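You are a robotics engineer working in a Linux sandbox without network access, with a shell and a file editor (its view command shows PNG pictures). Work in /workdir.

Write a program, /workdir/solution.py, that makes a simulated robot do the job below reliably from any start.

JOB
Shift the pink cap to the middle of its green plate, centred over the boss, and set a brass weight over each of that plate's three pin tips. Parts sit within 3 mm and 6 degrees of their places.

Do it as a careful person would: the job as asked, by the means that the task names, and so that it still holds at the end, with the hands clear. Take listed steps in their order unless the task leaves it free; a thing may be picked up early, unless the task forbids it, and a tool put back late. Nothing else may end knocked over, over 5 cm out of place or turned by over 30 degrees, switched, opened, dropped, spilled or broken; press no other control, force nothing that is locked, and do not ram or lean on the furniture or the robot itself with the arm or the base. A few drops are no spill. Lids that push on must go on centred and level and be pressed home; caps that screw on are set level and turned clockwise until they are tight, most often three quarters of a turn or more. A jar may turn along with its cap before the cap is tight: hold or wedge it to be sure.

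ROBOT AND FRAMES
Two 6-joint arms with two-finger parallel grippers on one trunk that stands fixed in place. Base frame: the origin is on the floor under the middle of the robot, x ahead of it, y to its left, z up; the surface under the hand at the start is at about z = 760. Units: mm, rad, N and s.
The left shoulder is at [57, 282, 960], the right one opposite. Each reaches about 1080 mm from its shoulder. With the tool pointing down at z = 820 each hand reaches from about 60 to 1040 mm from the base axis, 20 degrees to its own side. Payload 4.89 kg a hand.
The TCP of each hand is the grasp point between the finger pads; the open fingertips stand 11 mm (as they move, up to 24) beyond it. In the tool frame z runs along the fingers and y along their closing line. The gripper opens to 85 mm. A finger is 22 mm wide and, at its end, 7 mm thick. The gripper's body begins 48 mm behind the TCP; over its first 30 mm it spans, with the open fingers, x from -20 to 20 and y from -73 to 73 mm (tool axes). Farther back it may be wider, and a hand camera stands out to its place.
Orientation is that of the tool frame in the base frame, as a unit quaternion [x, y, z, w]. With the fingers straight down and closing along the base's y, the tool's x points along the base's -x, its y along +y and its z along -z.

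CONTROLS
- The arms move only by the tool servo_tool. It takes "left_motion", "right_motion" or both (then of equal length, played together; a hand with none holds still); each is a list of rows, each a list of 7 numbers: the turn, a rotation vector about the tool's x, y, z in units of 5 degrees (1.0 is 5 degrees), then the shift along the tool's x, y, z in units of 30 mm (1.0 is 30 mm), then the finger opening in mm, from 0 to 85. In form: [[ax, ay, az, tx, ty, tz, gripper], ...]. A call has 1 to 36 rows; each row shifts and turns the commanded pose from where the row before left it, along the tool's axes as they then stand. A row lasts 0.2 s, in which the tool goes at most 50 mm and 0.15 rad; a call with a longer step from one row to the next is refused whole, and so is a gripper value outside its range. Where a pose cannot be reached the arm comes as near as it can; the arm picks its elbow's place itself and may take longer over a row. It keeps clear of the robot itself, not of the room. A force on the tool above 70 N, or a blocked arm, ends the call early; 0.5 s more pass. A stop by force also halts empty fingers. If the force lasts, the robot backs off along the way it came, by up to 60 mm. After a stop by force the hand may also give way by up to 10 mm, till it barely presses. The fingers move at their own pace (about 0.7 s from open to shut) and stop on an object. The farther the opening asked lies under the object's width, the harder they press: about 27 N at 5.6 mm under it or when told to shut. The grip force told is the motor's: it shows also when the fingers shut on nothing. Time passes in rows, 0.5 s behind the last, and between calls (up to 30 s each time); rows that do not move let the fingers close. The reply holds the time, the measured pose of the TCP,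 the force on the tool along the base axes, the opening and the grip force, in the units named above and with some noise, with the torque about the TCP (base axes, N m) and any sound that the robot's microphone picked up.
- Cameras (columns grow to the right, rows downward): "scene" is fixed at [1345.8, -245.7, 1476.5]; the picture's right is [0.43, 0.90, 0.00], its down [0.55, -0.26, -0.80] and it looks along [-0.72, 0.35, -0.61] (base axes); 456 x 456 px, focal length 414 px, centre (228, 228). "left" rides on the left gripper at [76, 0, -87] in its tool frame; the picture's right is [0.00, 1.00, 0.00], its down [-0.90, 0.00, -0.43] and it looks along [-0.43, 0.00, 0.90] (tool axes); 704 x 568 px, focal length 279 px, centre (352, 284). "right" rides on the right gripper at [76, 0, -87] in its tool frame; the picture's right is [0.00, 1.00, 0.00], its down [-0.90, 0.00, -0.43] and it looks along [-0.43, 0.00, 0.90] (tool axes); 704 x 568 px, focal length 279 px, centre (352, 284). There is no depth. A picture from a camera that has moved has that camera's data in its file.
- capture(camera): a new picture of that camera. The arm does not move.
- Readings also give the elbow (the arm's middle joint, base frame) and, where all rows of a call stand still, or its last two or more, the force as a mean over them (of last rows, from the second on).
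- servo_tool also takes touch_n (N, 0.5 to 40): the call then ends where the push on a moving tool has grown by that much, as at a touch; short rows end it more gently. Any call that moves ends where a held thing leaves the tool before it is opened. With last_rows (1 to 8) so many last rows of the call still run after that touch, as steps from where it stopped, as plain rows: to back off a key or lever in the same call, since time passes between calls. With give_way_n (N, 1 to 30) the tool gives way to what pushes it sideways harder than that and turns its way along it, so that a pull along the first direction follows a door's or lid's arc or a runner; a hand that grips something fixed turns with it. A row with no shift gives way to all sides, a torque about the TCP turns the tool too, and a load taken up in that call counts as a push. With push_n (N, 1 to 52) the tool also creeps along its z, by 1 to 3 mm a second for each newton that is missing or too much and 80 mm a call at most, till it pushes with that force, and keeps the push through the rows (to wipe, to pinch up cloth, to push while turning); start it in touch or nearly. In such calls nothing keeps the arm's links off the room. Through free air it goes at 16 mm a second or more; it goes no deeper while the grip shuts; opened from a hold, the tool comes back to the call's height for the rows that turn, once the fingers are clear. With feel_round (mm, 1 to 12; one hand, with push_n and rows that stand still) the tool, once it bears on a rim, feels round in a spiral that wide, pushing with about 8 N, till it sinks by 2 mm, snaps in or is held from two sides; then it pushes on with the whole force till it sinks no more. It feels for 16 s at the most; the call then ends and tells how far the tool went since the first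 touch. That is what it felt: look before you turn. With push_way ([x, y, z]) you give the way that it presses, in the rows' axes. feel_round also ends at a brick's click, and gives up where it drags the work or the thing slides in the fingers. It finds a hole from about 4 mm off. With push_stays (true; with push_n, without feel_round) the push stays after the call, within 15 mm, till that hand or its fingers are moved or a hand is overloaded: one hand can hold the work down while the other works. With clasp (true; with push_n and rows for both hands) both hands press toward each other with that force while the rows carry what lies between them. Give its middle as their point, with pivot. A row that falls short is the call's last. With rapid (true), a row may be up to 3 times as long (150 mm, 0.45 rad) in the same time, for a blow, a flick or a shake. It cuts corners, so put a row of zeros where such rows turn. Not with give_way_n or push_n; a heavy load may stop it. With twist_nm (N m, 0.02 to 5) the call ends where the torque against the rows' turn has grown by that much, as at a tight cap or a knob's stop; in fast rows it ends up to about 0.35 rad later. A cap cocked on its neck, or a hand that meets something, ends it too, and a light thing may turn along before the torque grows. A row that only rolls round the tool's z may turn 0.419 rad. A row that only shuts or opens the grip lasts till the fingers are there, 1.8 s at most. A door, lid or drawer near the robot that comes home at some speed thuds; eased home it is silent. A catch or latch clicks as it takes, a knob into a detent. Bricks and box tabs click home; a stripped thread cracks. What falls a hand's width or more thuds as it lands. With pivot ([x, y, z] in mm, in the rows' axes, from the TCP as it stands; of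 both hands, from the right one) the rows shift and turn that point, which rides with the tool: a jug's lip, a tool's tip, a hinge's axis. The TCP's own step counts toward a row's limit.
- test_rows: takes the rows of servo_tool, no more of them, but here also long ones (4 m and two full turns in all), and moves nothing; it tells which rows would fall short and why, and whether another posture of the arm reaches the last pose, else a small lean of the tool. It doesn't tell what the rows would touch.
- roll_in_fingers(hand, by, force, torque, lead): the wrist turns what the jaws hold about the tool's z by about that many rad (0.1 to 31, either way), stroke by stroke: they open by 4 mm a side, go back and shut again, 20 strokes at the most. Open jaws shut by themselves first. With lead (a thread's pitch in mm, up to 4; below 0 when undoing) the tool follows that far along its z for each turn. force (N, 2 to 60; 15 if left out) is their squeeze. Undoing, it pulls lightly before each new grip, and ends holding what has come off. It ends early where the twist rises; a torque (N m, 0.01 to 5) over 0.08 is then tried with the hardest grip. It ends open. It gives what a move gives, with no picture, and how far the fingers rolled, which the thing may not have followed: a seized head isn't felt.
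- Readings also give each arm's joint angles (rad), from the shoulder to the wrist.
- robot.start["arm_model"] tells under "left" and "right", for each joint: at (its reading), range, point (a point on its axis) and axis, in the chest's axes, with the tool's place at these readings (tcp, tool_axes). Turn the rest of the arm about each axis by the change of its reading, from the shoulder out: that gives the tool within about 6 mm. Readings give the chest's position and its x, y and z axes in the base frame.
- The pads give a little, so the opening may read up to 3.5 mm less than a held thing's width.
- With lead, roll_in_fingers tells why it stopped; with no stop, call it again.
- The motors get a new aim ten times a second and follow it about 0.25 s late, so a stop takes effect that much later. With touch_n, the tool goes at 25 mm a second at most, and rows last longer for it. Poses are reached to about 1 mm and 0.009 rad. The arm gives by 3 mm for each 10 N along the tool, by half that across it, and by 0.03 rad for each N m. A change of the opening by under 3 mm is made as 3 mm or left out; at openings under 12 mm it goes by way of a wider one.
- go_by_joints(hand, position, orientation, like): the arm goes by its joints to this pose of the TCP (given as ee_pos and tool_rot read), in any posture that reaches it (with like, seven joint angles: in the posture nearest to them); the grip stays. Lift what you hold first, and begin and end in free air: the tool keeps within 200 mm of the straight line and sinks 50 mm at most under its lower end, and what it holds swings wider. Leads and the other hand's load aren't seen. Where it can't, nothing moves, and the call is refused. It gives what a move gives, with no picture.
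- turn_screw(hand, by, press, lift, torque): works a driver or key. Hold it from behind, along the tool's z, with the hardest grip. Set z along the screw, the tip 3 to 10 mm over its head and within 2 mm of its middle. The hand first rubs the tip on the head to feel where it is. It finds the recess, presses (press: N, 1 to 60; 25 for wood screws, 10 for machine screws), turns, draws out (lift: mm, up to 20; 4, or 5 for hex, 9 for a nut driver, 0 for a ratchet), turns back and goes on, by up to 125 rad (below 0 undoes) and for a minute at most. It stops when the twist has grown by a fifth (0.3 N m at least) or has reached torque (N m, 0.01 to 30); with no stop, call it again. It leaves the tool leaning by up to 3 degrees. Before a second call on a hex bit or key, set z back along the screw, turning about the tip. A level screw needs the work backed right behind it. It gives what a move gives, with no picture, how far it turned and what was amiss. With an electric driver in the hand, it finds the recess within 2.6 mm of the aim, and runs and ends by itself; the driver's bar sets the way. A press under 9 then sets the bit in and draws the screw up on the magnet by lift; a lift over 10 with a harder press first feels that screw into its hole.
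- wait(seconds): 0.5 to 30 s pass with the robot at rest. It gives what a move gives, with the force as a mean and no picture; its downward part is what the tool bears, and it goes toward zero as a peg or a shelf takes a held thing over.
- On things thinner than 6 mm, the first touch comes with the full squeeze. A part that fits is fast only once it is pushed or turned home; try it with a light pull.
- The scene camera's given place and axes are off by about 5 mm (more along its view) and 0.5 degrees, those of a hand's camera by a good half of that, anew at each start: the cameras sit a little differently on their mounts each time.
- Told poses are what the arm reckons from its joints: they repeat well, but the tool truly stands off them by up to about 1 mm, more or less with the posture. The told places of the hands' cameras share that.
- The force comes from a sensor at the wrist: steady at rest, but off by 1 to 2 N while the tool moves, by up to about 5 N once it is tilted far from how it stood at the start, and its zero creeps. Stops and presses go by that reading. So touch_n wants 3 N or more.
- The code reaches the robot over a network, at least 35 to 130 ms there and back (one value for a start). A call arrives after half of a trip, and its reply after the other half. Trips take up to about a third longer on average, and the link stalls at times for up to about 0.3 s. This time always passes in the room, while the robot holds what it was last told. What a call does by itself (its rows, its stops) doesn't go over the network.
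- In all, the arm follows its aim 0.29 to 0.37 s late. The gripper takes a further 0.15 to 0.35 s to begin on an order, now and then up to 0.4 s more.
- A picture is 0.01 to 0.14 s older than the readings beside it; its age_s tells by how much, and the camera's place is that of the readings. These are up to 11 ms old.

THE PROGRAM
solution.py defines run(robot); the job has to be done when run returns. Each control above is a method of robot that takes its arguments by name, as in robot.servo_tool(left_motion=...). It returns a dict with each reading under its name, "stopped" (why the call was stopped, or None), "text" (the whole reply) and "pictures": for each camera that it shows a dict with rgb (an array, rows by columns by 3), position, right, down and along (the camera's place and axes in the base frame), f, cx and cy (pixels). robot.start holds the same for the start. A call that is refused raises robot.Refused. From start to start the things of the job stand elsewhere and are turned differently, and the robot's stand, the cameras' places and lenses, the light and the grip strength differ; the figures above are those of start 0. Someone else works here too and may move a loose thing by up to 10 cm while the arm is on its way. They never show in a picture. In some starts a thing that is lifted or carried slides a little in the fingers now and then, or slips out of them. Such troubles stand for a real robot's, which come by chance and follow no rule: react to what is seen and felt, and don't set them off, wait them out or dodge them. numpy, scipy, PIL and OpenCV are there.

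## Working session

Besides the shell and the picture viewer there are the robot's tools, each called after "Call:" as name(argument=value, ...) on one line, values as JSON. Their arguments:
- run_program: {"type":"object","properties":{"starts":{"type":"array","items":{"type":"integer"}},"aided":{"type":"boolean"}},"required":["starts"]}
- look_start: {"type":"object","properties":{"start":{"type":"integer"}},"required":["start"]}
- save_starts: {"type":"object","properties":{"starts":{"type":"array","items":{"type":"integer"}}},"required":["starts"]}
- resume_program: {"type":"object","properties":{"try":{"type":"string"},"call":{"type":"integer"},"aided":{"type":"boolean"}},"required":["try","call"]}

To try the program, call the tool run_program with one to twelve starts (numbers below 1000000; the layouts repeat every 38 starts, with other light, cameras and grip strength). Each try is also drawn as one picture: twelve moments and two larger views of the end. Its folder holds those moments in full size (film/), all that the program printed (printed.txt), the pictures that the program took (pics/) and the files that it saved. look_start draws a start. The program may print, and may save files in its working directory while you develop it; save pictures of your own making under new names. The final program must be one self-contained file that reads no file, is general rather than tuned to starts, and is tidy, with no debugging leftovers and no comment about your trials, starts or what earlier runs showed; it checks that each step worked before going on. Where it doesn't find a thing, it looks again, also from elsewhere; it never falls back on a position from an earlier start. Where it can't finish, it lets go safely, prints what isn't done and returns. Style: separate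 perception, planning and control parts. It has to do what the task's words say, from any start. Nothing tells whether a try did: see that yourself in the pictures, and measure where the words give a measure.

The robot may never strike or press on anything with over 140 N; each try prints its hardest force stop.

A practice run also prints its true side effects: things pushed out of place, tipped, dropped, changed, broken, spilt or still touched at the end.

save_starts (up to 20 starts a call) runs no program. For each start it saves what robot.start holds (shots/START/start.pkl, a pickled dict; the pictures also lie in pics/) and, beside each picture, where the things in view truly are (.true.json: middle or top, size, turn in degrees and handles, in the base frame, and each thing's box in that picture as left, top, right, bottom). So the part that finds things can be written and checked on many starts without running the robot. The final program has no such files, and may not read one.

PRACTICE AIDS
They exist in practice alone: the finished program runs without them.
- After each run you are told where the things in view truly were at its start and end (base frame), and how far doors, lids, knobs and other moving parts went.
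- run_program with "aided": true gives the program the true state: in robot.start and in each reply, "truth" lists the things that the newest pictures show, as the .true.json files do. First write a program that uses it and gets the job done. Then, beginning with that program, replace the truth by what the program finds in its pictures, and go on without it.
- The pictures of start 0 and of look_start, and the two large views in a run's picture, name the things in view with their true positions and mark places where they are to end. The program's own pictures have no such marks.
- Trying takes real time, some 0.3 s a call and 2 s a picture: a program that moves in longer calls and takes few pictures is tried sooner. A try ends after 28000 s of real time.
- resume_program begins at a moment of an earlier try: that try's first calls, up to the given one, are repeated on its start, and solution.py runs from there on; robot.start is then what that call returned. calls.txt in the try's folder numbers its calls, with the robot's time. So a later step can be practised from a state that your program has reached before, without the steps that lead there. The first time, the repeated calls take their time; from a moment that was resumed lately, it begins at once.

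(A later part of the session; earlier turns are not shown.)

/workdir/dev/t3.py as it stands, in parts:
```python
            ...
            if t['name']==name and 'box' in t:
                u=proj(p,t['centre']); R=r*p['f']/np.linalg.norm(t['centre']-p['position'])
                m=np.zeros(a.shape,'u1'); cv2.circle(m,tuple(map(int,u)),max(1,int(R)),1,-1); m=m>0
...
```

View /tmp/a.png

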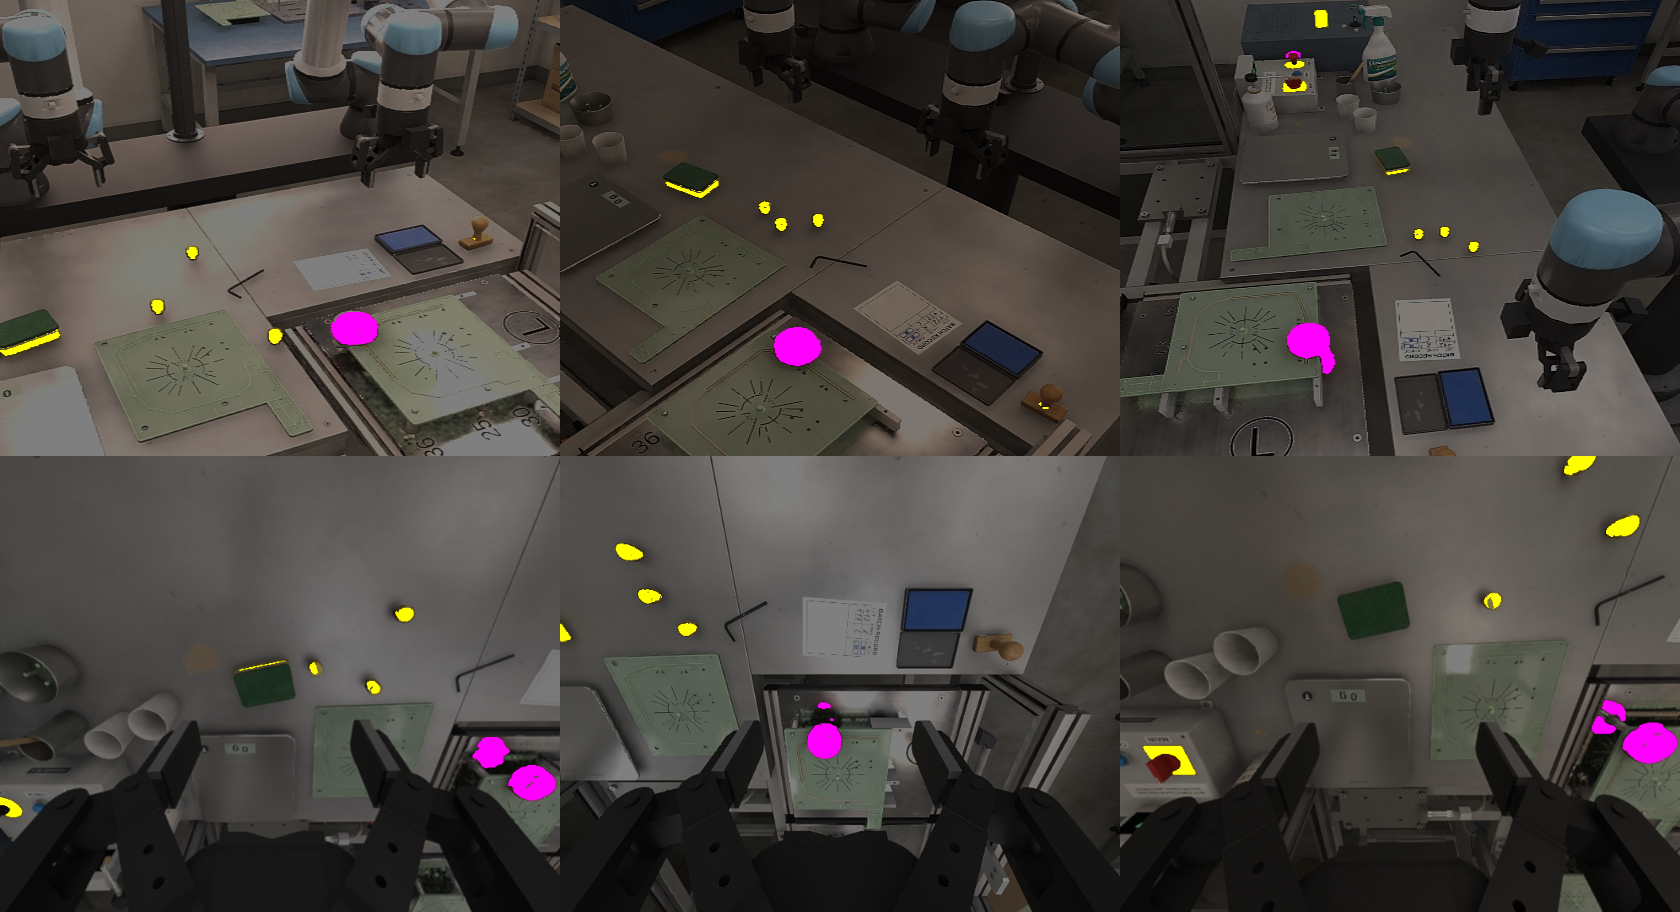

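```bash
mkdir -p /workdir/src; cd /workdir; cat > src/a_head.py <<'E'
"""Centre the pink cap over the boss of its green plate and set a brass weight over each pin tip.

Units are mm, rad, N and s; places are in the base frame unless said otherwise.
The parts of the program: geometry, perception, planning, control, and the job itself.
"""
from collections import namedtuple

import cv2
import numpy as np
from scipy.ndimage import gaussian_filter1d
from scipy.spatial.transform import Rotation

BENCH_Z = 760.0
UP = np.array([0.0, 0.0, 1.0])
DEG = np.pi / 180


class Trouble(Exception):
    """A step did not work out."""


# ======================================================================================
# Geometry
# ======================================================================================

def norm(v):
    return float(np.linalg.norm(v))


def unit(v):
    return np.asarray(v, float) / norm(v)


def cross(a, b):
    return np.array([a[1] * b[2] - a[2] * b[1], a[2] * b[0] - a[0] * b[2], a[0] * b[1] - a[1] * b[0]])


def angle(a, b):
    return float(np.arccos(np.clip(unit(a) @ unit(b), -1, 1)))


def level(azimuth):
    """The horizontal unit vector with this azimuth."""
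    return np.array([np.cos(azimuth), np.sin(azimuth), 0.0])


def rotation(vector):
    return cv2.Rodrigues(np.asarray(vector, float))[0]


def rotation_vector(matrix):
    return Rotation.from_matrix(matrix).as_rotvec()


class Pose:
    """A rigid placement: the origin p and the axes as the columns of R."""

    def __init__(self, p=(0, 0, 0), R=np.eye(3)):
        self.p, self.R = np.asarray(p, float), R

    @classmethod
    def along(cls, p, axis):
        """A pose with its z along the axis and its y horizontal."""
        z = unit(axis)
        y = unit(cross(UP, z)) if abs(z[2]) < 1 - 1e-9 else np.array([0.0, 1.0, 0.0])
        return cls(p, np.column_stack([cross(y, z), y, z]))

    @property
    def axis(self):
        return self.R[:, 2]

    def __matmul__(self, other):
        return Pose(self.p + self.R @ other.p, self.R @ other.R)

    def inverse(self):
        return Pose(-self.p @ self.R, self.R.T)

    def place(self, points):
        """From this pose's frame into the outer one."""
        return np.asarray(points) @ self.R.T + self.p

    def local(self, points):
        """From the outer frame into this pose's."""
        return (np.asarray(points) - self.p) @ self.R

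    def shifted(self, shift):
        return Pose(self.p + shift, self.R)

    def nudged(self, step):
        """Shifted by step[:3] and turned by step[3:], both along its own axes."""
        return self @ Pose(step[:3], rotation(step[3:]))

    def spun(self, turn):
        return self @ Pose(R=rotation(UP * turn))

    def flipped(self):
        return self @ Pose(R=np.diag([-1.0, 1.0, -1.0]))

    def step_to(self, other):
        """The step for which nudged() gives the other pose."""
        return np.r_[self.local(other.p), rotation_vector(self.R.T @ other.R)]


def leaning(p, azimuth, lean):
    """A tool pose with the camera on the side of the azimuth and the fingers leaning that way."""
    ahead = level(azimuth)
    x, z = ahead * np.cos(lean) + UP * np.sin(lean), ahead * np.sin(lean) - UP * np.cos(lean)
    return Pose(p, np.column_stack([x, cross(z, x), z]))


E
cat > src/b_perception.py <<'E'
# ======================================================================================
# Perception
# ======================================================================================

class Camera:
    """How a camera truly sits, as a correction to its told pose."""

    def __init__(self):
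        self.correction = Pose()


class View:
    """One picture, with its camera's geometry and the colour cues drawn from it."""

    def __init__(self, picture, camera):
        self.camera, self.f = camera, picture["f"]
        self.middle = np.array([picture["cx"], picture["cy"]]) - 0.5
        axes = np.column_stack([picture[k] for k in ("right", "down", "along")])
        self.told = Pose(picture["position"], Rotation.from_matrix(axes).as_matrix())
        rgb = cv2.GaussianBlur(np.asarray(picture["rgb"], np.float32), (0, 0), 0.5)
        self.size = np.array(rgb.shape[1::-1])
        logs = np.log(rgb + 8)
        lit = logs[..., 0] > np.median(logs[..., 0])
        cast = np.median(logs[lit] - logs[lit].mean(1, keepdims=True), axis=0)
        red, green, blue = np.moveaxis(logs - np.clip(cast, -0.05, 0.05), -1, 0)
        self.maps = {
            "light": logs.mean(-1),
            "red": red,
            "warm": red - green,
            "green": green - (red + blue) / 2,
            "pink": np.minimum(red - green - 0.36, 0.45 * (red - green) - (green - blue) - 0.2),
            "brass": np.minimum(green - blue - 0.33, 2 * np.minimum(
                red - green + 0.04, 0.85 * (green - blue) - (red - green))),
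        }

    @property
    def pose(self):
        return self.told @ self.camera.correction

    def project(self, points, pose=None):
        q = (pose or self.pose).local(points)
        return q[..., :2] / np.maximum(q[..., 2:], 1.0) * self.f + self.middle

    def ray(self, pixel):
        return unit(self.pose.R @ np.r_[(pixel - self.middle) / self.f, 1.0])

    def on_level(self, pixel, z):
        """Where the pixel's ray comes down to this height, or None."""
        ray, origin = self.ray(pixel), self.pose.p
        return origin + ray * (z - origin[2]) / ray[2] if ray[2] < -0.2 and origin[2] > z else None

    def shows(self, pixels):
        return ((pixels > 1) & (pixels < self.size - 2)).all(-1)

    def sample(self, name, pixels):
        """A colour cue at a two-dimensional array of pixels."""
        return cv2.remap(self.maps[name], pixels.astype(np.float32), None, cv2.INTER_LINEAR,
                         borderMode=cv2.BORDER_REPLICATE)

    def blobs(self, name):
        """Middle and area of each patch of this colour."""
        mask = cv2.morphologyEx((self.maps[name] > 0).astype(np.uint8), cv2.MORPH_OPEN, np.ones((3, 3)))
        _, _, stats, middles = cv2.connectedComponentsWithStats(mask)
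        return list(zip(middles[1:], stats[1:, cv2.CC_STAT_AREA]))


def robust_step(misfit, offset, spread, scale):
    """One reweighted Gauss-Newton step for misfit(step), in pixels, with a prior.

    The parameters stand off their prior by offset, and the prior has the given spread.
    """
    r = misfit(np.zeros(len(spread)))
    slopes = np.column_stack([(misfit(e) - r) / 1e-4 for e in np.eye(len(spread)) * 1e-4])
    weights = 1 / (1 + (r / scale) ** 2) ** 2
    normal = slopes.T @ (slopes * weights[:, None]) + np.diag(1 / spread ** 2)
    return -np.linalg.solve(normal, slopes.T @ (weights * r) + offset / spread ** 2)


# ---- The plate -----------------------------------------------------------------------

class Plate:
    """The glued plate. Its frame has the origin at the foot of the boss and x toward the tab."""

    HEIGHT = BENCH_Z + 42.0
    PINS = np.array([[96.9, -93.4, 0.0], [96.9, 23.9, 0.0], [-114.8, -93.1, 0.0]])
    PIN_HEIGHT = 5.0
    SLOT, GLUE, EDGE, HOLE = range(4)
    LINES = {
        SLOT: [(-60.4, -0.2, -28.4, 0.1), (-52.5, -30.1, -31.1, -17.5), (-41.9, -42.7, -23.1, -22.3),
               (-29.0, -52.2, -15.5, -27.5), (0.1, -59.8, 0.1, -29.4), (31.1, -52.1, 16.3, -26.9),
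               (43.5, -42.5, 24.8, -23.8), (51.1, -29.7, 30.7, -17.2), (29.4, -0.6, 60.2, 0.2),
               (23.0, 12.6, 53.4, 30.6), (22.4, 22.4, 33.3, 33.3), (25.1, 41.3, 30.0, 51.4),
               (0.0, 44.2, -0.5, 60.2), (-15.6, 28.5, -29.8, 52.5), (-24.3, 23.1, -38.6, 38.6),
               (-21.6, 12.6, -51.1, 31.1)],
        GLUE: [(-105.0, 81.6, -105.4, -19.4), (-104.7, -23.8, -91.6, -72.4), (-77.6, -84.3, 27.0, -83.4),
               (31.0, -82.6, 56.3, -77.1), (69.8, -66.1, 82.8, -50.2), (84.8, -45.8, 86.7, 45.6),
               (97.2, 53.8, 97.3, 76.6)],
        EDGE: [(-126.7, 106.6, -127.2, -103.4), (-119.0, -109.2, 113.0, -110.0),
               (119.4, -103.4, 119.6, 72.6), (113.0, 114.3, -119.0, 114.4)],
    }
    LINE_HEIGHT = {SLOT: 0.0, GLUE: 0.5, EDGE: 1.0}

    def __init__(self, pose):
        self.pose = pose
        marks = []
        for kind, lines in self.LINES.items():
            z = self.LINE_HEIGHT[kind]
            for x0, y0, x1, y1 in lines:
                a, b = np.array([x0, y0, z]), np.array([x1, y1, z])
                count = int(norm(b - a) / (6 if kind == self.EDGE else 3))
                marks += [(p, unit(cross(b - a, UP)), kind) for p in np.linspace(a, b, count)]
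        for pin in self.PINS:
            marks += [(pin + 4.6 * level(a), level(a), self.HOLE) for a in np.arange(16) * np.pi / 8]
        self.points, self.normals, self.kinds = (np.array(column) for column in zip(*marks))

    @classmethod
    def search(cls, views, near):
        """The best match for slots and glue bead within 300 mm of a place, or None."""
        cell, span, half = 1.5, 290, 84
        steps = np.arange(-span, span + 1) * cell
        grid = np.stack(np.meshgrid(near[0] + steps, near[1] + steps, [cls.HEIGHT], indexing="ij"), -1)[:, :, 0]
        cues = {cls.SLOT: 0.0, cls.GLUE: 0.0}
        for view in views:
            pixels = view.project(grid)
            green = (cv2.medianBlur(view.sample("green", pixels), 5) > 0.05).astype(np.uint8)
            green = cv2.morphologyEx(green, cv2.MORPH_CLOSE, np.ones((9, 9))) * view.shows(pixels)
            dark = cv2.morphologyEx(view.sample("light", pixels), cv2.MORPH_BLACKHAT, np.ones((5, 5)))
            tan = cv2.morphologyEx(view.sample("warm", pixels), cv2.MORPH_TOPHAT, np.ones((7, 7)))
            cues[cls.SLOT] += cv2.GaussianBlur(np.minimum(dark / 0.3, 1) * green, (0, 0), 1.2)
            cues[cls.GLUE] += cv2.GaussianBlur(np.minimum(tan / 0.15, 1) * green, (0, 0), 1.2)
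        model, matches = cls(Pose()), []
        for yaw in np.arange(-20, 20.1, 2.5) * DEG:
            score = 0.0
            for kind, cue in cues.items():
                cells = np.rint(Pose().spun(yaw).place(model.points[model.kinds == kind]) / cell).astype(int)
                cells = cells[(abs(cells) <= half).all(1)] + half
                pattern = np.zeros((2 * half + 1,) * 2, np.float32)
                pattern[cells[:, 0], cells[:, 1]] = 1 / len(cells)
                score += cv2.filter2D(cue, -1, pattern - cv2.GaussianBlur(pattern, (0, 0), 4))
            score = score[half:-half, half:-half]
            i, j = np.unravel_index(score.argmax(), score.shape)
            matches.append((score[i, j], Pose(grid[i + half, j + half]).spun(yaw)))
        model.pose = max(matches, key=lambda match: match[0])[1]
        seen = max(views, key=lambda view: model.trace(view, model.pose, 7)[0].sum())
        model.pose = model.fit([seen], spread=8.0, turn=3 * DEG)[0]
        found = model.kinds[model.agreeing(seen, model.pose, 1.5)]
        return model if (found == cls.SLOT).sum() >= 45 and (found == cls.GLUE).sum() >= 40 else None

    def trace(self, view, pose, reach):
        """Looks across each mark for its line: which marks were found, and at which pixels."""
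        step, rim = 0.25, 12
        across = np.arange(-int(reach / step) - rim, int(reach / step) + rim + 1) * step
        pixels = view.project(pose.place(self.points[:, None] + across[:, None] * self.normals[:, None]))
        light, warm, green = (view.sample(name, pixels) for name in ("light", "warm", "green"))

        def slope(signal, width, order):
            return gaussian_filter1d(signal, width / step, order=order) * (width / step) ** order

        response = np.choose(self.kinds[:, None], [
            slope(light, 0.8, 2), -6 * slope(warm, 1.2, 2), -5 * slope(green, 0.6, 1), 2 * slope(light, 0.8, 2)])
        i, j = np.arange(len(self.kinds)), response[:, rim:-rim].argmax(1) + rim
        before, peak, after = response[i, j - 1], response[i, j], response[i, j + 1]
        offset = across[j] + step * np.clip((before - after) / (2 * (before - 2 * peak + after) - 1e-9), -1, 1)
        inner, outer = j - rim + 2, j + rim - 2
        found = (peak > 0.07) & (peak >= before) & (peak >= after) & view.shows(pixels).all(1)
        found &= np.minimum(light[i, inner], light[i, outer]) > light.max(1) - 1.1
        found &= (green[i, inner] > 0.04) | (self.kinds == self.HOLE)
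        found &= (green[i, outer] > 0.04) | (self.kinds == self.EDGE)
        sight = pose.local(view.pose.p) - self.points
        facing = (sight * self.normals).sum(1) / sight[:, 2]
        found &= np.choose(self.kinds, [True, True, facing < 0.3, facing > -0.2])
        return found, view.project(pose.place(self.points + offset[:, None] * self.normals))

    def _misfit(self, view, camera_pose, pose, found, pixels):
        """How far, in pixels, the traced lines lie beside the model's."""
        points, normals = self.points[found], self.normals[found]
        at = view.project(pose.place(points), camera_pose)
        way = view.project(pose.place(points + np.cross(normals, UP)), camera_pose) - at
        gap = pixels[found] - at
        return (gap[:, 0] * way[:, 1] - gap[:, 1] * way[:, 0]) / np.linalg.norm(way, axis=1)

    def agreeing(self, view, pose, tolerance):
        """Which marks the view shows where this pose puts them."""
        found, pixels = self.trace(view, pose, 2.5)
        found[found] = abs(self._misfit(view, view.pose, pose, found, pixels)) < tolerance
        return found

    def fit(self, views, spread, turn, calibrate=None):
        """The pose that suits the views, and how many marks agree with it.

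        With calibrate, the mount of that camera is fitted too, and corrected.
        """
        pose = self.pose
        spreads = np.r_[[spread] * 3, 1e-6, 1e-6, turn, [4.0] * 3, [0.3 * DEG] * 3][:12 if calibrate else 6]
        for reach in (7, 4, 2.5, 2) if spread > 3 or calibrate else (3.5, 2.5, 2):
            traced = [(view, *self.trace(view, pose, reach)) for view in views]

            def misfit(step):
                return np.concatenate([
                    self._misfit(view, view.pose.nudged(step[6:]) if view.camera is calibrate else view.pose,
                                 pose.nudged(step[:6]), found, pixels) for view, found, pixels in traced])

            for scale in (2 * reach, reach, reach / 1.5):
                offset = self.pose.step_to(pose)
                if calibrate:
                    offset = np.r_[offset, Pose().step_to(calibrate.correction)]
                step = robust_step(misfit, offset, spreads, scale)
                pose = pose.nudged(step[:6])
                if calibrate:
                    calibrate.correction = calibrate.correction.nudged(step[6:])
        return pose, sum(int(self.agreeing(view, pose, 1.0).sum()) for view in views)

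    def seen_in(self, view):
        """The pose as one close view has it, so that the errors of arm and camera cancel."""
        pose, agreeing = self.fit([view], spread=0.5, turn=0.1 * DEG)
        if agreeing < 30:
            raise Trouble("the plate is not seen where it was")
        return pose


# ---- The cap and the weights ---------------------------------------------------------

Sighting = namedtuple("Sighting", "pose support")


class Part:
    """A turned part, known by its colour and outline. Its frame is at its middle, z to its top."""

    def __init__(self, name, colour, pieces):
        self.name, self.colour = name, colour
        circle = np.array([level(a) for a in np.arange(40) * np.pi / 20])
        self.pieces = [np.concatenate([circle * r + UP * z for z, r in rings]) for rings in pieces]
        self.points = np.concatenate(self.pieces)
        self.radius, self.half_height = self.points[:, 0].max(), self.points[:, 2].max()

    def foot(self, pose):
        """The height of its lowest point."""
        return pose.place(self.points)[:, 2].min()

    def resting(self, pose, floor):
        return pose.shifted(UP * (floor - self.foot(pose)))

    def outline(self, view, pose, count=72):
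        """Points of the part that lie on its outline in the view, and the outline's normals."""
        flat = [view.project(pose.place(piece)).astype(np.float32) for piece in self.pieces]
        orders = [cv2.convexHull(pixels, returnPoints=False).ravel() for pixels in flat]
        hulls = [pixels[order] for pixels, order in zip(flat, orders)]
        spacing = max(cv2.arcLength(hull, True) for hull in hulls) / count
        points, normals = [], []
        for piece, order, hull in zip(self.pieces, orders, hulls):
            sides = np.roll(hull, -1, 0) - hull
            lengths = np.linalg.norm(sides, axis=1) + 1e-9
            ends = np.cumsum(lengths)
            at = np.arange(0, ends[-1], spacing + 1e-6)
            k = np.searchsorted(ends, at)
            share = (1 - (ends[k] - at) / lengths[k])[:, None]
            pixels = hull[k] + sides[k] * share
            free = np.array([all(other is hull or cv2.pointPolygonTest(other, tuple(map(float, pixel)), True) < -0.5
                                 for other in hulls) for pixel in pixels])
            points.append((piece[order[k]] * (1 - share) + piece[np.roll(order, -1)[k]] * share)[free])
            normals.append((sides[k, ::-1] * [1, -1] / lengths[k, None])[free])
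        return np.concatenate(points), np.concatenate(normals)

    def edges(self, view, pose, reach):
        """Where the part's colour ends near its outline.

        Gives the outline's points and normals, the pixels found, and which of them hold.
        """
        points, normals = self.outline(view, pose)
        if not len(points):
            return points, normals, normals, np.zeros(0, bool)
        step, rim = 0.5, 4
        across = np.arange(-int(reach / step) - rim, int(reach / step) + rim + 1) * step
        at = view.project(pose.place(points))
        pixels = at[:, None] + across[:, None] * normals[:, None]
        colour = view.sample(self.colour, pixels)
        inside = colour > 0
        ends = inside[:, :-2 * rim] & inside[:, rim:-rim] & ~inside[:, rim + 1:1 - rim] & ~inside[:, 2 * rim:]
        i, j = np.arange(len(at)), np.where(ends, abs(across[rim:-rim]), np.inf).argmin(1) + rim
        found = ends.any(1) & view.shows(pixels[i, j])
        offset = across[j] + step * colour[i, j] / np.maximum(colour[i, j] - colour[i, j + 1], 1e-6)
        return points, normals, at + np.where(found, offset, 0)[:, None] * normals, found

    def support(self, view, pose):
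        """The share of the outline that the view bears out."""
        points, _, pixels, found = self.edges(view, pose, 3)
        tolerance = 0.9 + 0.3 * view.f / norm(pose.p - view.pose.p)
        gaps = np.linalg.norm(pixels - view.project(pose.place(points)), axis=1)
        return float((found & (gaps < tolerance)).sum() / max(len(points), 1))

    def fit(self, views, guess, spread, turn, reach=10.0):
        """The pose near the guess whose outline suits the views.

        The spread (one figure, or three along the guess's axes) and the turn tell how
        far the guess may be off; reach is how far from its outline an edge is sought.
        """
        pose, spreads = guess, np.r_[np.broadcast_to(spread, 3), turn, turn, 1e-6] + 1e-6
        for share in (1, 1, 0.6, 0.4, 0.25, 0.15, 0.1):
            traced = []
            for view in views:
                pixels_per_mm = view.f / norm(pose.p - view.pose.p)
                span = max(reach * share * pixels_per_mm, 2.5)
                points, normals, pixels, found = self.edges(view, pose, span)
                traced.append((view, view.pose, points[found], normals[found], pixels[found], span))

            def misfit(step):
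                moved = pose.nudged(step)
                return np.concatenate([((view.project(moved.place(points), eye) - pixels) * normals).sum(1)
                                       for view, eye, points, normals, pixels, _ in traced])

            scale = np.concatenate([np.full(len(points), 0.7 * span) for _, _, points, _, _, span in traced])
            for _ in range(2):
                pose = pose.nudged(robust_step(misfit, guess.step_to(pose), spreads, scale))
        supports = sorted(self.support(view, pose) for view in views)
        return Sighting(pose, float(np.mean(supports[len(supports) // 3:])))

    def fit_any_way(self, views, place):
        """The best fit near a place, however the part lies."""
        axes = [UP, -UP] + [level(a) + UP * rise for rise in (-1, 0, 1) for a in np.arange(6) * np.pi / 3]
        tries = [self.fit(views, Pose.along(place, axis), 10.0, 0.5, reach=self.radius * 0.6) for axis in axes]
        best = max(tries, key=lambda sighting: sighting.support)
        return self.fit(views, best.pose, 10.0, 0.5, reach=4.0)

    def spots(self, view, z):
        """Places at about this height where the view shows a patch of the right colour and size."""
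        places = []
        for pixel, area in view.blobs(self.colour):
            place = view.on_level(pixel, z)
            if place is not None:
                outline = cv2.convexHull(view.project(place + self.points).astype(np.float32))
                if 0.3 < area / cv2.contourArea(outline) < 2.6:
                    places.append(place)
        return places


CAP = Part("cap", "pink", [[(-13.0, 36.0), (8.5, 36.0), (11.7, 34.7), (13.0, 32.0)]])
WEIGHT = Part("weight", "brass", [[(-8.0, 11.0), (-7.0, 12.0), (14.0, 12.0), (15.0, 11.0)],
                                  [(-15.0, 8.0), (-8.0, 8.0)]])


E
cat > dev/build.sh <<'E'
cd /workdir; cat src/*.py > dev/sol.py; [ -n "$1" ] && cp dev/sol.py solution.py; true
E
sh dev/build.sh; cat > dev/util.py <<'E'
import pickle,json,glob,os,cv2,numpy as np,time
from sol import *
np.set_printoptions(suppress=True,precision=2,linewidth=200)
def truth(s):
    seen={}
    for c in ('scene','left','right'):
        for t in json.load(open(f'/workdir/shots/{s}/pics/000_{c}.true.json'))['things']:
            seen[(t['name'],tuple(t['centre']))]=t
    return list(seen.values())
def off(s): return np.array([t for t in truth(s%38) if t['name']=='hex key'][0]['centre'])-[650,65,762]
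def start(s): return pickle.load(open(f'/workdir/shots/{s}/start.pkl','rb'))
def mkview(p,cam=None):
    v=View(p,cam or Camera()); v.rgb=p['rgb']; return v
def load(path,cam=None):
    p=json.load(open(path.replace('.png','.json'))); p['rgb']=cv2.imread(path)[...,::-1]
    return mkview({k:(np.array(x) if isinstance(x,list) else x) for k,x in p.items()},cam)
def draw(v,part,pose,size=300,pad=1.5):
    pts,n,px,f=part.edges(v,pose,3); at=v.project(pose.place(pts)); c=at.mean(0); r=max(abs(at-c).max()*pad,12); k=size/2/r
    M=np.array([[k,0,size/2-c[0]*k],[0,k,size/2-c[1]*k]]); im=cv2.warpAffine(v.rgb[...,::-1].copy(),M,(size,size),flags=cv2.INTER_CUBIC)
    for q in at: cv2.circle(im,tuple(map(int,(q-c)*k+size/2)),1,(0,255,0),-1)
    for q in px[f]: cv2.circle(im,tuple(map(int,(q-c)*k+size/2)),1,(255,100,0),-1)
    return im
def sheet(ims,n,path='/tmp/a.png'):
    ims=list(ims)
    while len(ims)%n: ims.append(ims[0]*0)
    cv2.imwrite(path,np.vstack([np.hstack(ims[i:i+n]) for i in range(0,len(ims),n)]))
E
cat > dev/t4.py <<'E'
from util import *
for s in range(38):
    d=start(s); vs=[mkview(p) for p in d['pictures'].values()]
    cap=[t for t in truth(s) if t['name']=='pink cap'][0]
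    t=time.time(); pl=Plate.search(vs,cap['centre']); t1=time.time()
    sp=[(p,v) for v in vs for p in CAP.spots(v,795)]
    best=max((CAP.fit(vs,Pose(p),20,.3,reach=20) for p,v in sp),key=lambda x:x.support)
    t2=time.time()
    b=CAP.fit_any_way(vs,best.pose.p)
    print(s,pl and (pl.pose.p-off(s),np.degrees(rotation_vector(pl.pose.R)[2]).round(1),np.bincount(pl.kinds[max((pl.agreeing(v,pl.pose,1.5) for v in vs),key=sum)])),len(sp),best.pose.p-cap['centre'],round(best.support,2),b.pose.p-cap['centre'],round(b.support,2),round(angle(b.pose.axis,UP)/DEG),cap['tilt'],np.round([t1-t,t2-t1,time.time()-t2],1))
E
python3 dev/t4.py
```

```text
0 (array([986.35, 232.71, 798.49]), np.float64(-0.0), array([91, 55,  3, 15])) 4 [ 1.86  7.   -5.19] 0.61 [ 2.46  8.03 -6.09] 0.65 5 1 [0.7 0.1 0.3]
1 (array([978.52, 227.08, 803.18]), np.float64(0.3), array([45, 65, 52, 25])) 5 [ 1.22  2.54 -7.91] 0.74 [  0.86   2.18 -11.21] 0.75 174 0 [0.7 0.1 0.3]
2 (array([983.6 , 228.52, 809.24]), np.float64(-0.2), array([117,  86,  76,  21])) 4 [ 1.41  1.39 -4.91] 0.61 [  0.7   -0.15 -13.41] 0.69 146 1 [0.7 0.1 0.3]
3 (array([976.59, 233.46, 800.63]), np.float64(0.1), array([110, 111,  31,  21])) 5 [ 4.08 -1.05 -5.97] 0.77 [ 4.16 -1.03 -5.98] 0.77 10 1 [0.6 0.1 0.4]
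4 (array([980.4 , 229.72, 815.45]), np.float64(-0.1), array([88, 60, 61, 29])) 6 [ 0.93 -2.86 -4.2 ] 0.67 [-1.17 -0.35 -4.31] 0.58 178 2 [0.6 0.1 0.3]
5 (array([978.84, 222.  , 791.82]), np.float64(0.1), array([75, 63, 64,  9])) 5 [ 4.55  1.15 -3.67] 0.59 [ 4.89  1.48 -3.72] 0.62 4 2 [0.7 0.1 0.4]
6 (array([975.02, 229.21, 807.01]), np.float64(0.3), array([118, 110,  16,  19])) 4 [-5.6   3.6   0.48] 0.58 [-4.38  2.6  -1.85] 0.63 177 1 [0.6 0.1 0.4]
7 (array([982.95, 217.38, 809.67]), np.float64(0.0), array([105,  67,  84,  10])) 4 [-1.73 -2.16  1.75] 0.55 [-0.48 -1.53 -3.4 ] 0.56 170 2 [0.7 0.1 0.4]
8 (array([983.1 , 223.24, 795.89]), np.float64(0.1), array([112, 101,  14,  27])) 4 [ 2.26 -0.61 -6.83] 0.69 [ 2.37 -0.63 -8.39] 0.78 98 2 [0.6 0.1 0.3]
9 (array([979.56, 217.61, 800.03]), np.float64(-0.0), array([87, 69, 46, 12])) 5 [ 0.94 -4.21 -0.3 ] 0.5 [ 0.17 -4.92 -3.19] 0.53 165 3 [0.6 0.1 0.3]
10 (array([983.16, 231.58, 805.98]), np.float64(-0.3), array([118, 134,  42,  21])) 3 [-0.24 -0.35  8.72] 0.48 [-1.4  13.32  1.  ] 0.6 111 166 [0.6 0.1 0.3]
11 None 4 [ 0.81 11.62 -5.28] 0.6 [ 0.89 11.64 -5.32] 0.62 9 1 [0.6 0.1 0.3]
12 (array([971.26, 228.43, 814.04]), np.float64(-0.0), array([109,  60,  45,   9])) 4 [-0.28  1.03  1.8 ] 0.58 [-4.09  1.97  3.24] 0.6 169 3 [0.6 0.1 0.3]
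13 (array([983.33, 233.11, 798.11]), np.float64(0.3), array([75, 96, 43, 20])) 3 [3.19 2.38 1.22] 0.57 [ 3.09  3.6  -0.9 ] 0.65 159 172 [0.7 0.1 0.4]
14 (array([985.13, 220.56, 812.34]), np.float64(0.5), array([107, 112,  43,  10])) 4 [ 2.34  5.61 -7.15] 0.56 [-0.24  2.65 -5.55] 0.65 60 49 [0.7 0.1 0.3]
15 (array([981.92, 221.03, 799.09]), np.float64(0.9), array([85, 97, 55,  9])) 3 [ 1.46 -8.21 -0.15] 0.62 [ 1.3  -7.97 -2.42] 0.63 60 165 [0.6 0.  0.3]
16 (array([978.15, 229.53, 800.53]), np.float64(-0.7), array([111,  98,  17,  12])) 6 [-27.77 -18.02 -57.15] 0.65 [-27.73 -17.79 -57.35] 0.69 16 2 [0.6 0.1 0.3]
17 (array([983.37, 223.74, 819.05]), np.float64(0.2), array([110,  66,  81,  11])) 3 [-3.78  0.04 -5.87] 0.65 [-4.07  0.18 -8.01] 0.67 168 0 [0.6 0.  0.3]
18 (array([981.46, 218.65, 801.52]), np.float64(-0.4), array([78, 64, 57, 10])) 5 [-1.49 -5.59 -5.12] 0.72 [-1.05 -5.24 -7.01] 0.74 158 1 [0.5 0.1 0.3]
19 None 3 [-0.93  6.76  6.34] 0.61 [-0.64  6.32  3.97] 0.63 161 170 [0.6 0.  0.3]
20 None 5 [-2.15 -0.97 -2.35] 0.58 [-0.89 -2.84 -1.59] 0.6 119 2 [0.6 0.1 0.3]
21 None 5 [ 0.59  1.   -1.12] 0.54 [-2.45 -0.31  0.88] 0.68 173 2 [0.6 0.1 0.3]
22 (array([986.09, 220.13, 804.02]), np.float64(-0.1), array([66, 82,  2, 25])) 4 [ 5.19 -1.03  2.02] 0.66 [ 2.86 -0.77 -2.03] 0.74 109 2 [0.6 0.1 0.3]
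23 (array([982.98, 218.22, 797.26]), np.float64(-0.0), array([ 81, 134, 102,  31])) 3 [ 2.93 -3.14 -4.85] 0.49 [  0.37  -3.32 -10.75] 0.51 155 0 [0.6 0.1 0.3]
24 (array([982.53, 217.2 , 803.8 ]), np.float64(-0.7), array([76, 95, 18, 17])) 5 [-1.01 -2.22 -1.81] 0.72 [-1.19 -2.31 -1.6 ] 0.72 5 2 [0.6 0.1 0.4]
25 None 7 [  3.94   2.87 -11.25] 0.9 [  4.03   2.96 -11.33] 0.88 5 2 [0.6 0.1 0.3]
26 (array([983.32, 222.42, 798.95]), np.float64(0.3), array([71, 59, 27, 19])) 3 [ 4.42 -2.12  0.15] 0.64 [ 4.7  -1.46 -4.42] 0.81 34 180 [0.5 0.  0.3]
27 (array([972.5 , 214.43, 800.99]), np.float64(0.2), array([119,  90,  60,  20])) 5 [ 2.84  3.36 -6.84] 0.7 [ 2.76  3.4  -6.83] 0.71 5 1 [0.6 0.1 0.3]
28 None 3 [ 4.47 -1.85 -5.54] 0.57 [ 4.78 -2.28 -8.55] 0.58 174 1 [0.6 0.  0.3]
29 (array([988.56, 236.33, 805.65]), np.float64(-0.1), array([54, 68, 50, 14])) 4 [ 6.56  7.94 -3.25] 0.69 [ 7.92  9.65 -7.28] 0.75 69 2 [0.6 0.1 0.3]
30 None 3 [-20.42  -0.25 -21.68] 0.48 [-31.65   6.45 -34.49] 0.49 8 1 [0.6 0.1 0.3]
31 (array([972.74, 220.99, 793.8 ]), np.float64(0.1), array([50, 71, 47,  6])) 6 [-0.22 -1.63 -0.67] 0.64 [-0.2  -1.55 -3.15] 0.67 173 1 [0.7 0.1 0.3]
32 (array([965.64, 220.08, 802.09]), np.float64(-0.2), array([93, 89, 47, 17])) 4 [-18.8  -12.72 -16.34] 0.56 [-17.48  -6.98 -11.96] 0.58 70 1 [0.7 0.1 0.3]
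33 (array([984.46, 227.14, 794.1 ]), np.float64(0.3), array([97, 78, 29])) 4 [-0.49 -3.66  4.08] 0.59 [-2.23 -3.82  3.09] 0.63 161 170 [0.6 0.1 0.4]
34 (array([983.01, 226.42, 803.44]), np.float64(-0.1), array([67, 68,  9, 17])) 3 [ 3.96 -1.31  1.03] 0.55 [ 3.67 -1.51 -0.34] 0.65 166 170 [0.6 0.  0.3]
35 (array([981.76, 229.07, 802.37]), np.float64(0.6), array([55, 89, 23, 26])) 4 [-1.02  6.08 -3.47] 0.53 [ 1.29  2.75 -2.47] 0.53 150 0 [0.6 0.1 0.3]
36 (array([986.58, 219.77, 799.9 ]), np.float64(-0.3), array([117, 134,  63,  21])) 3 [ 4.17 -2.57  2.11] 0.76 [ 4.61 -2.33 -0.82] 0.81 172 180 [0.6 0.  0.3]
37 (array([983.35, 218.39, 814.97]), np.float64(-0.6), array([121, 134,  60,  26])) 2 [-7.13 -3.42  8.3 ] 0.5 [-0.22 -4.4  16.26] 0.5 66 180 [0.7 0.  0.4]
```

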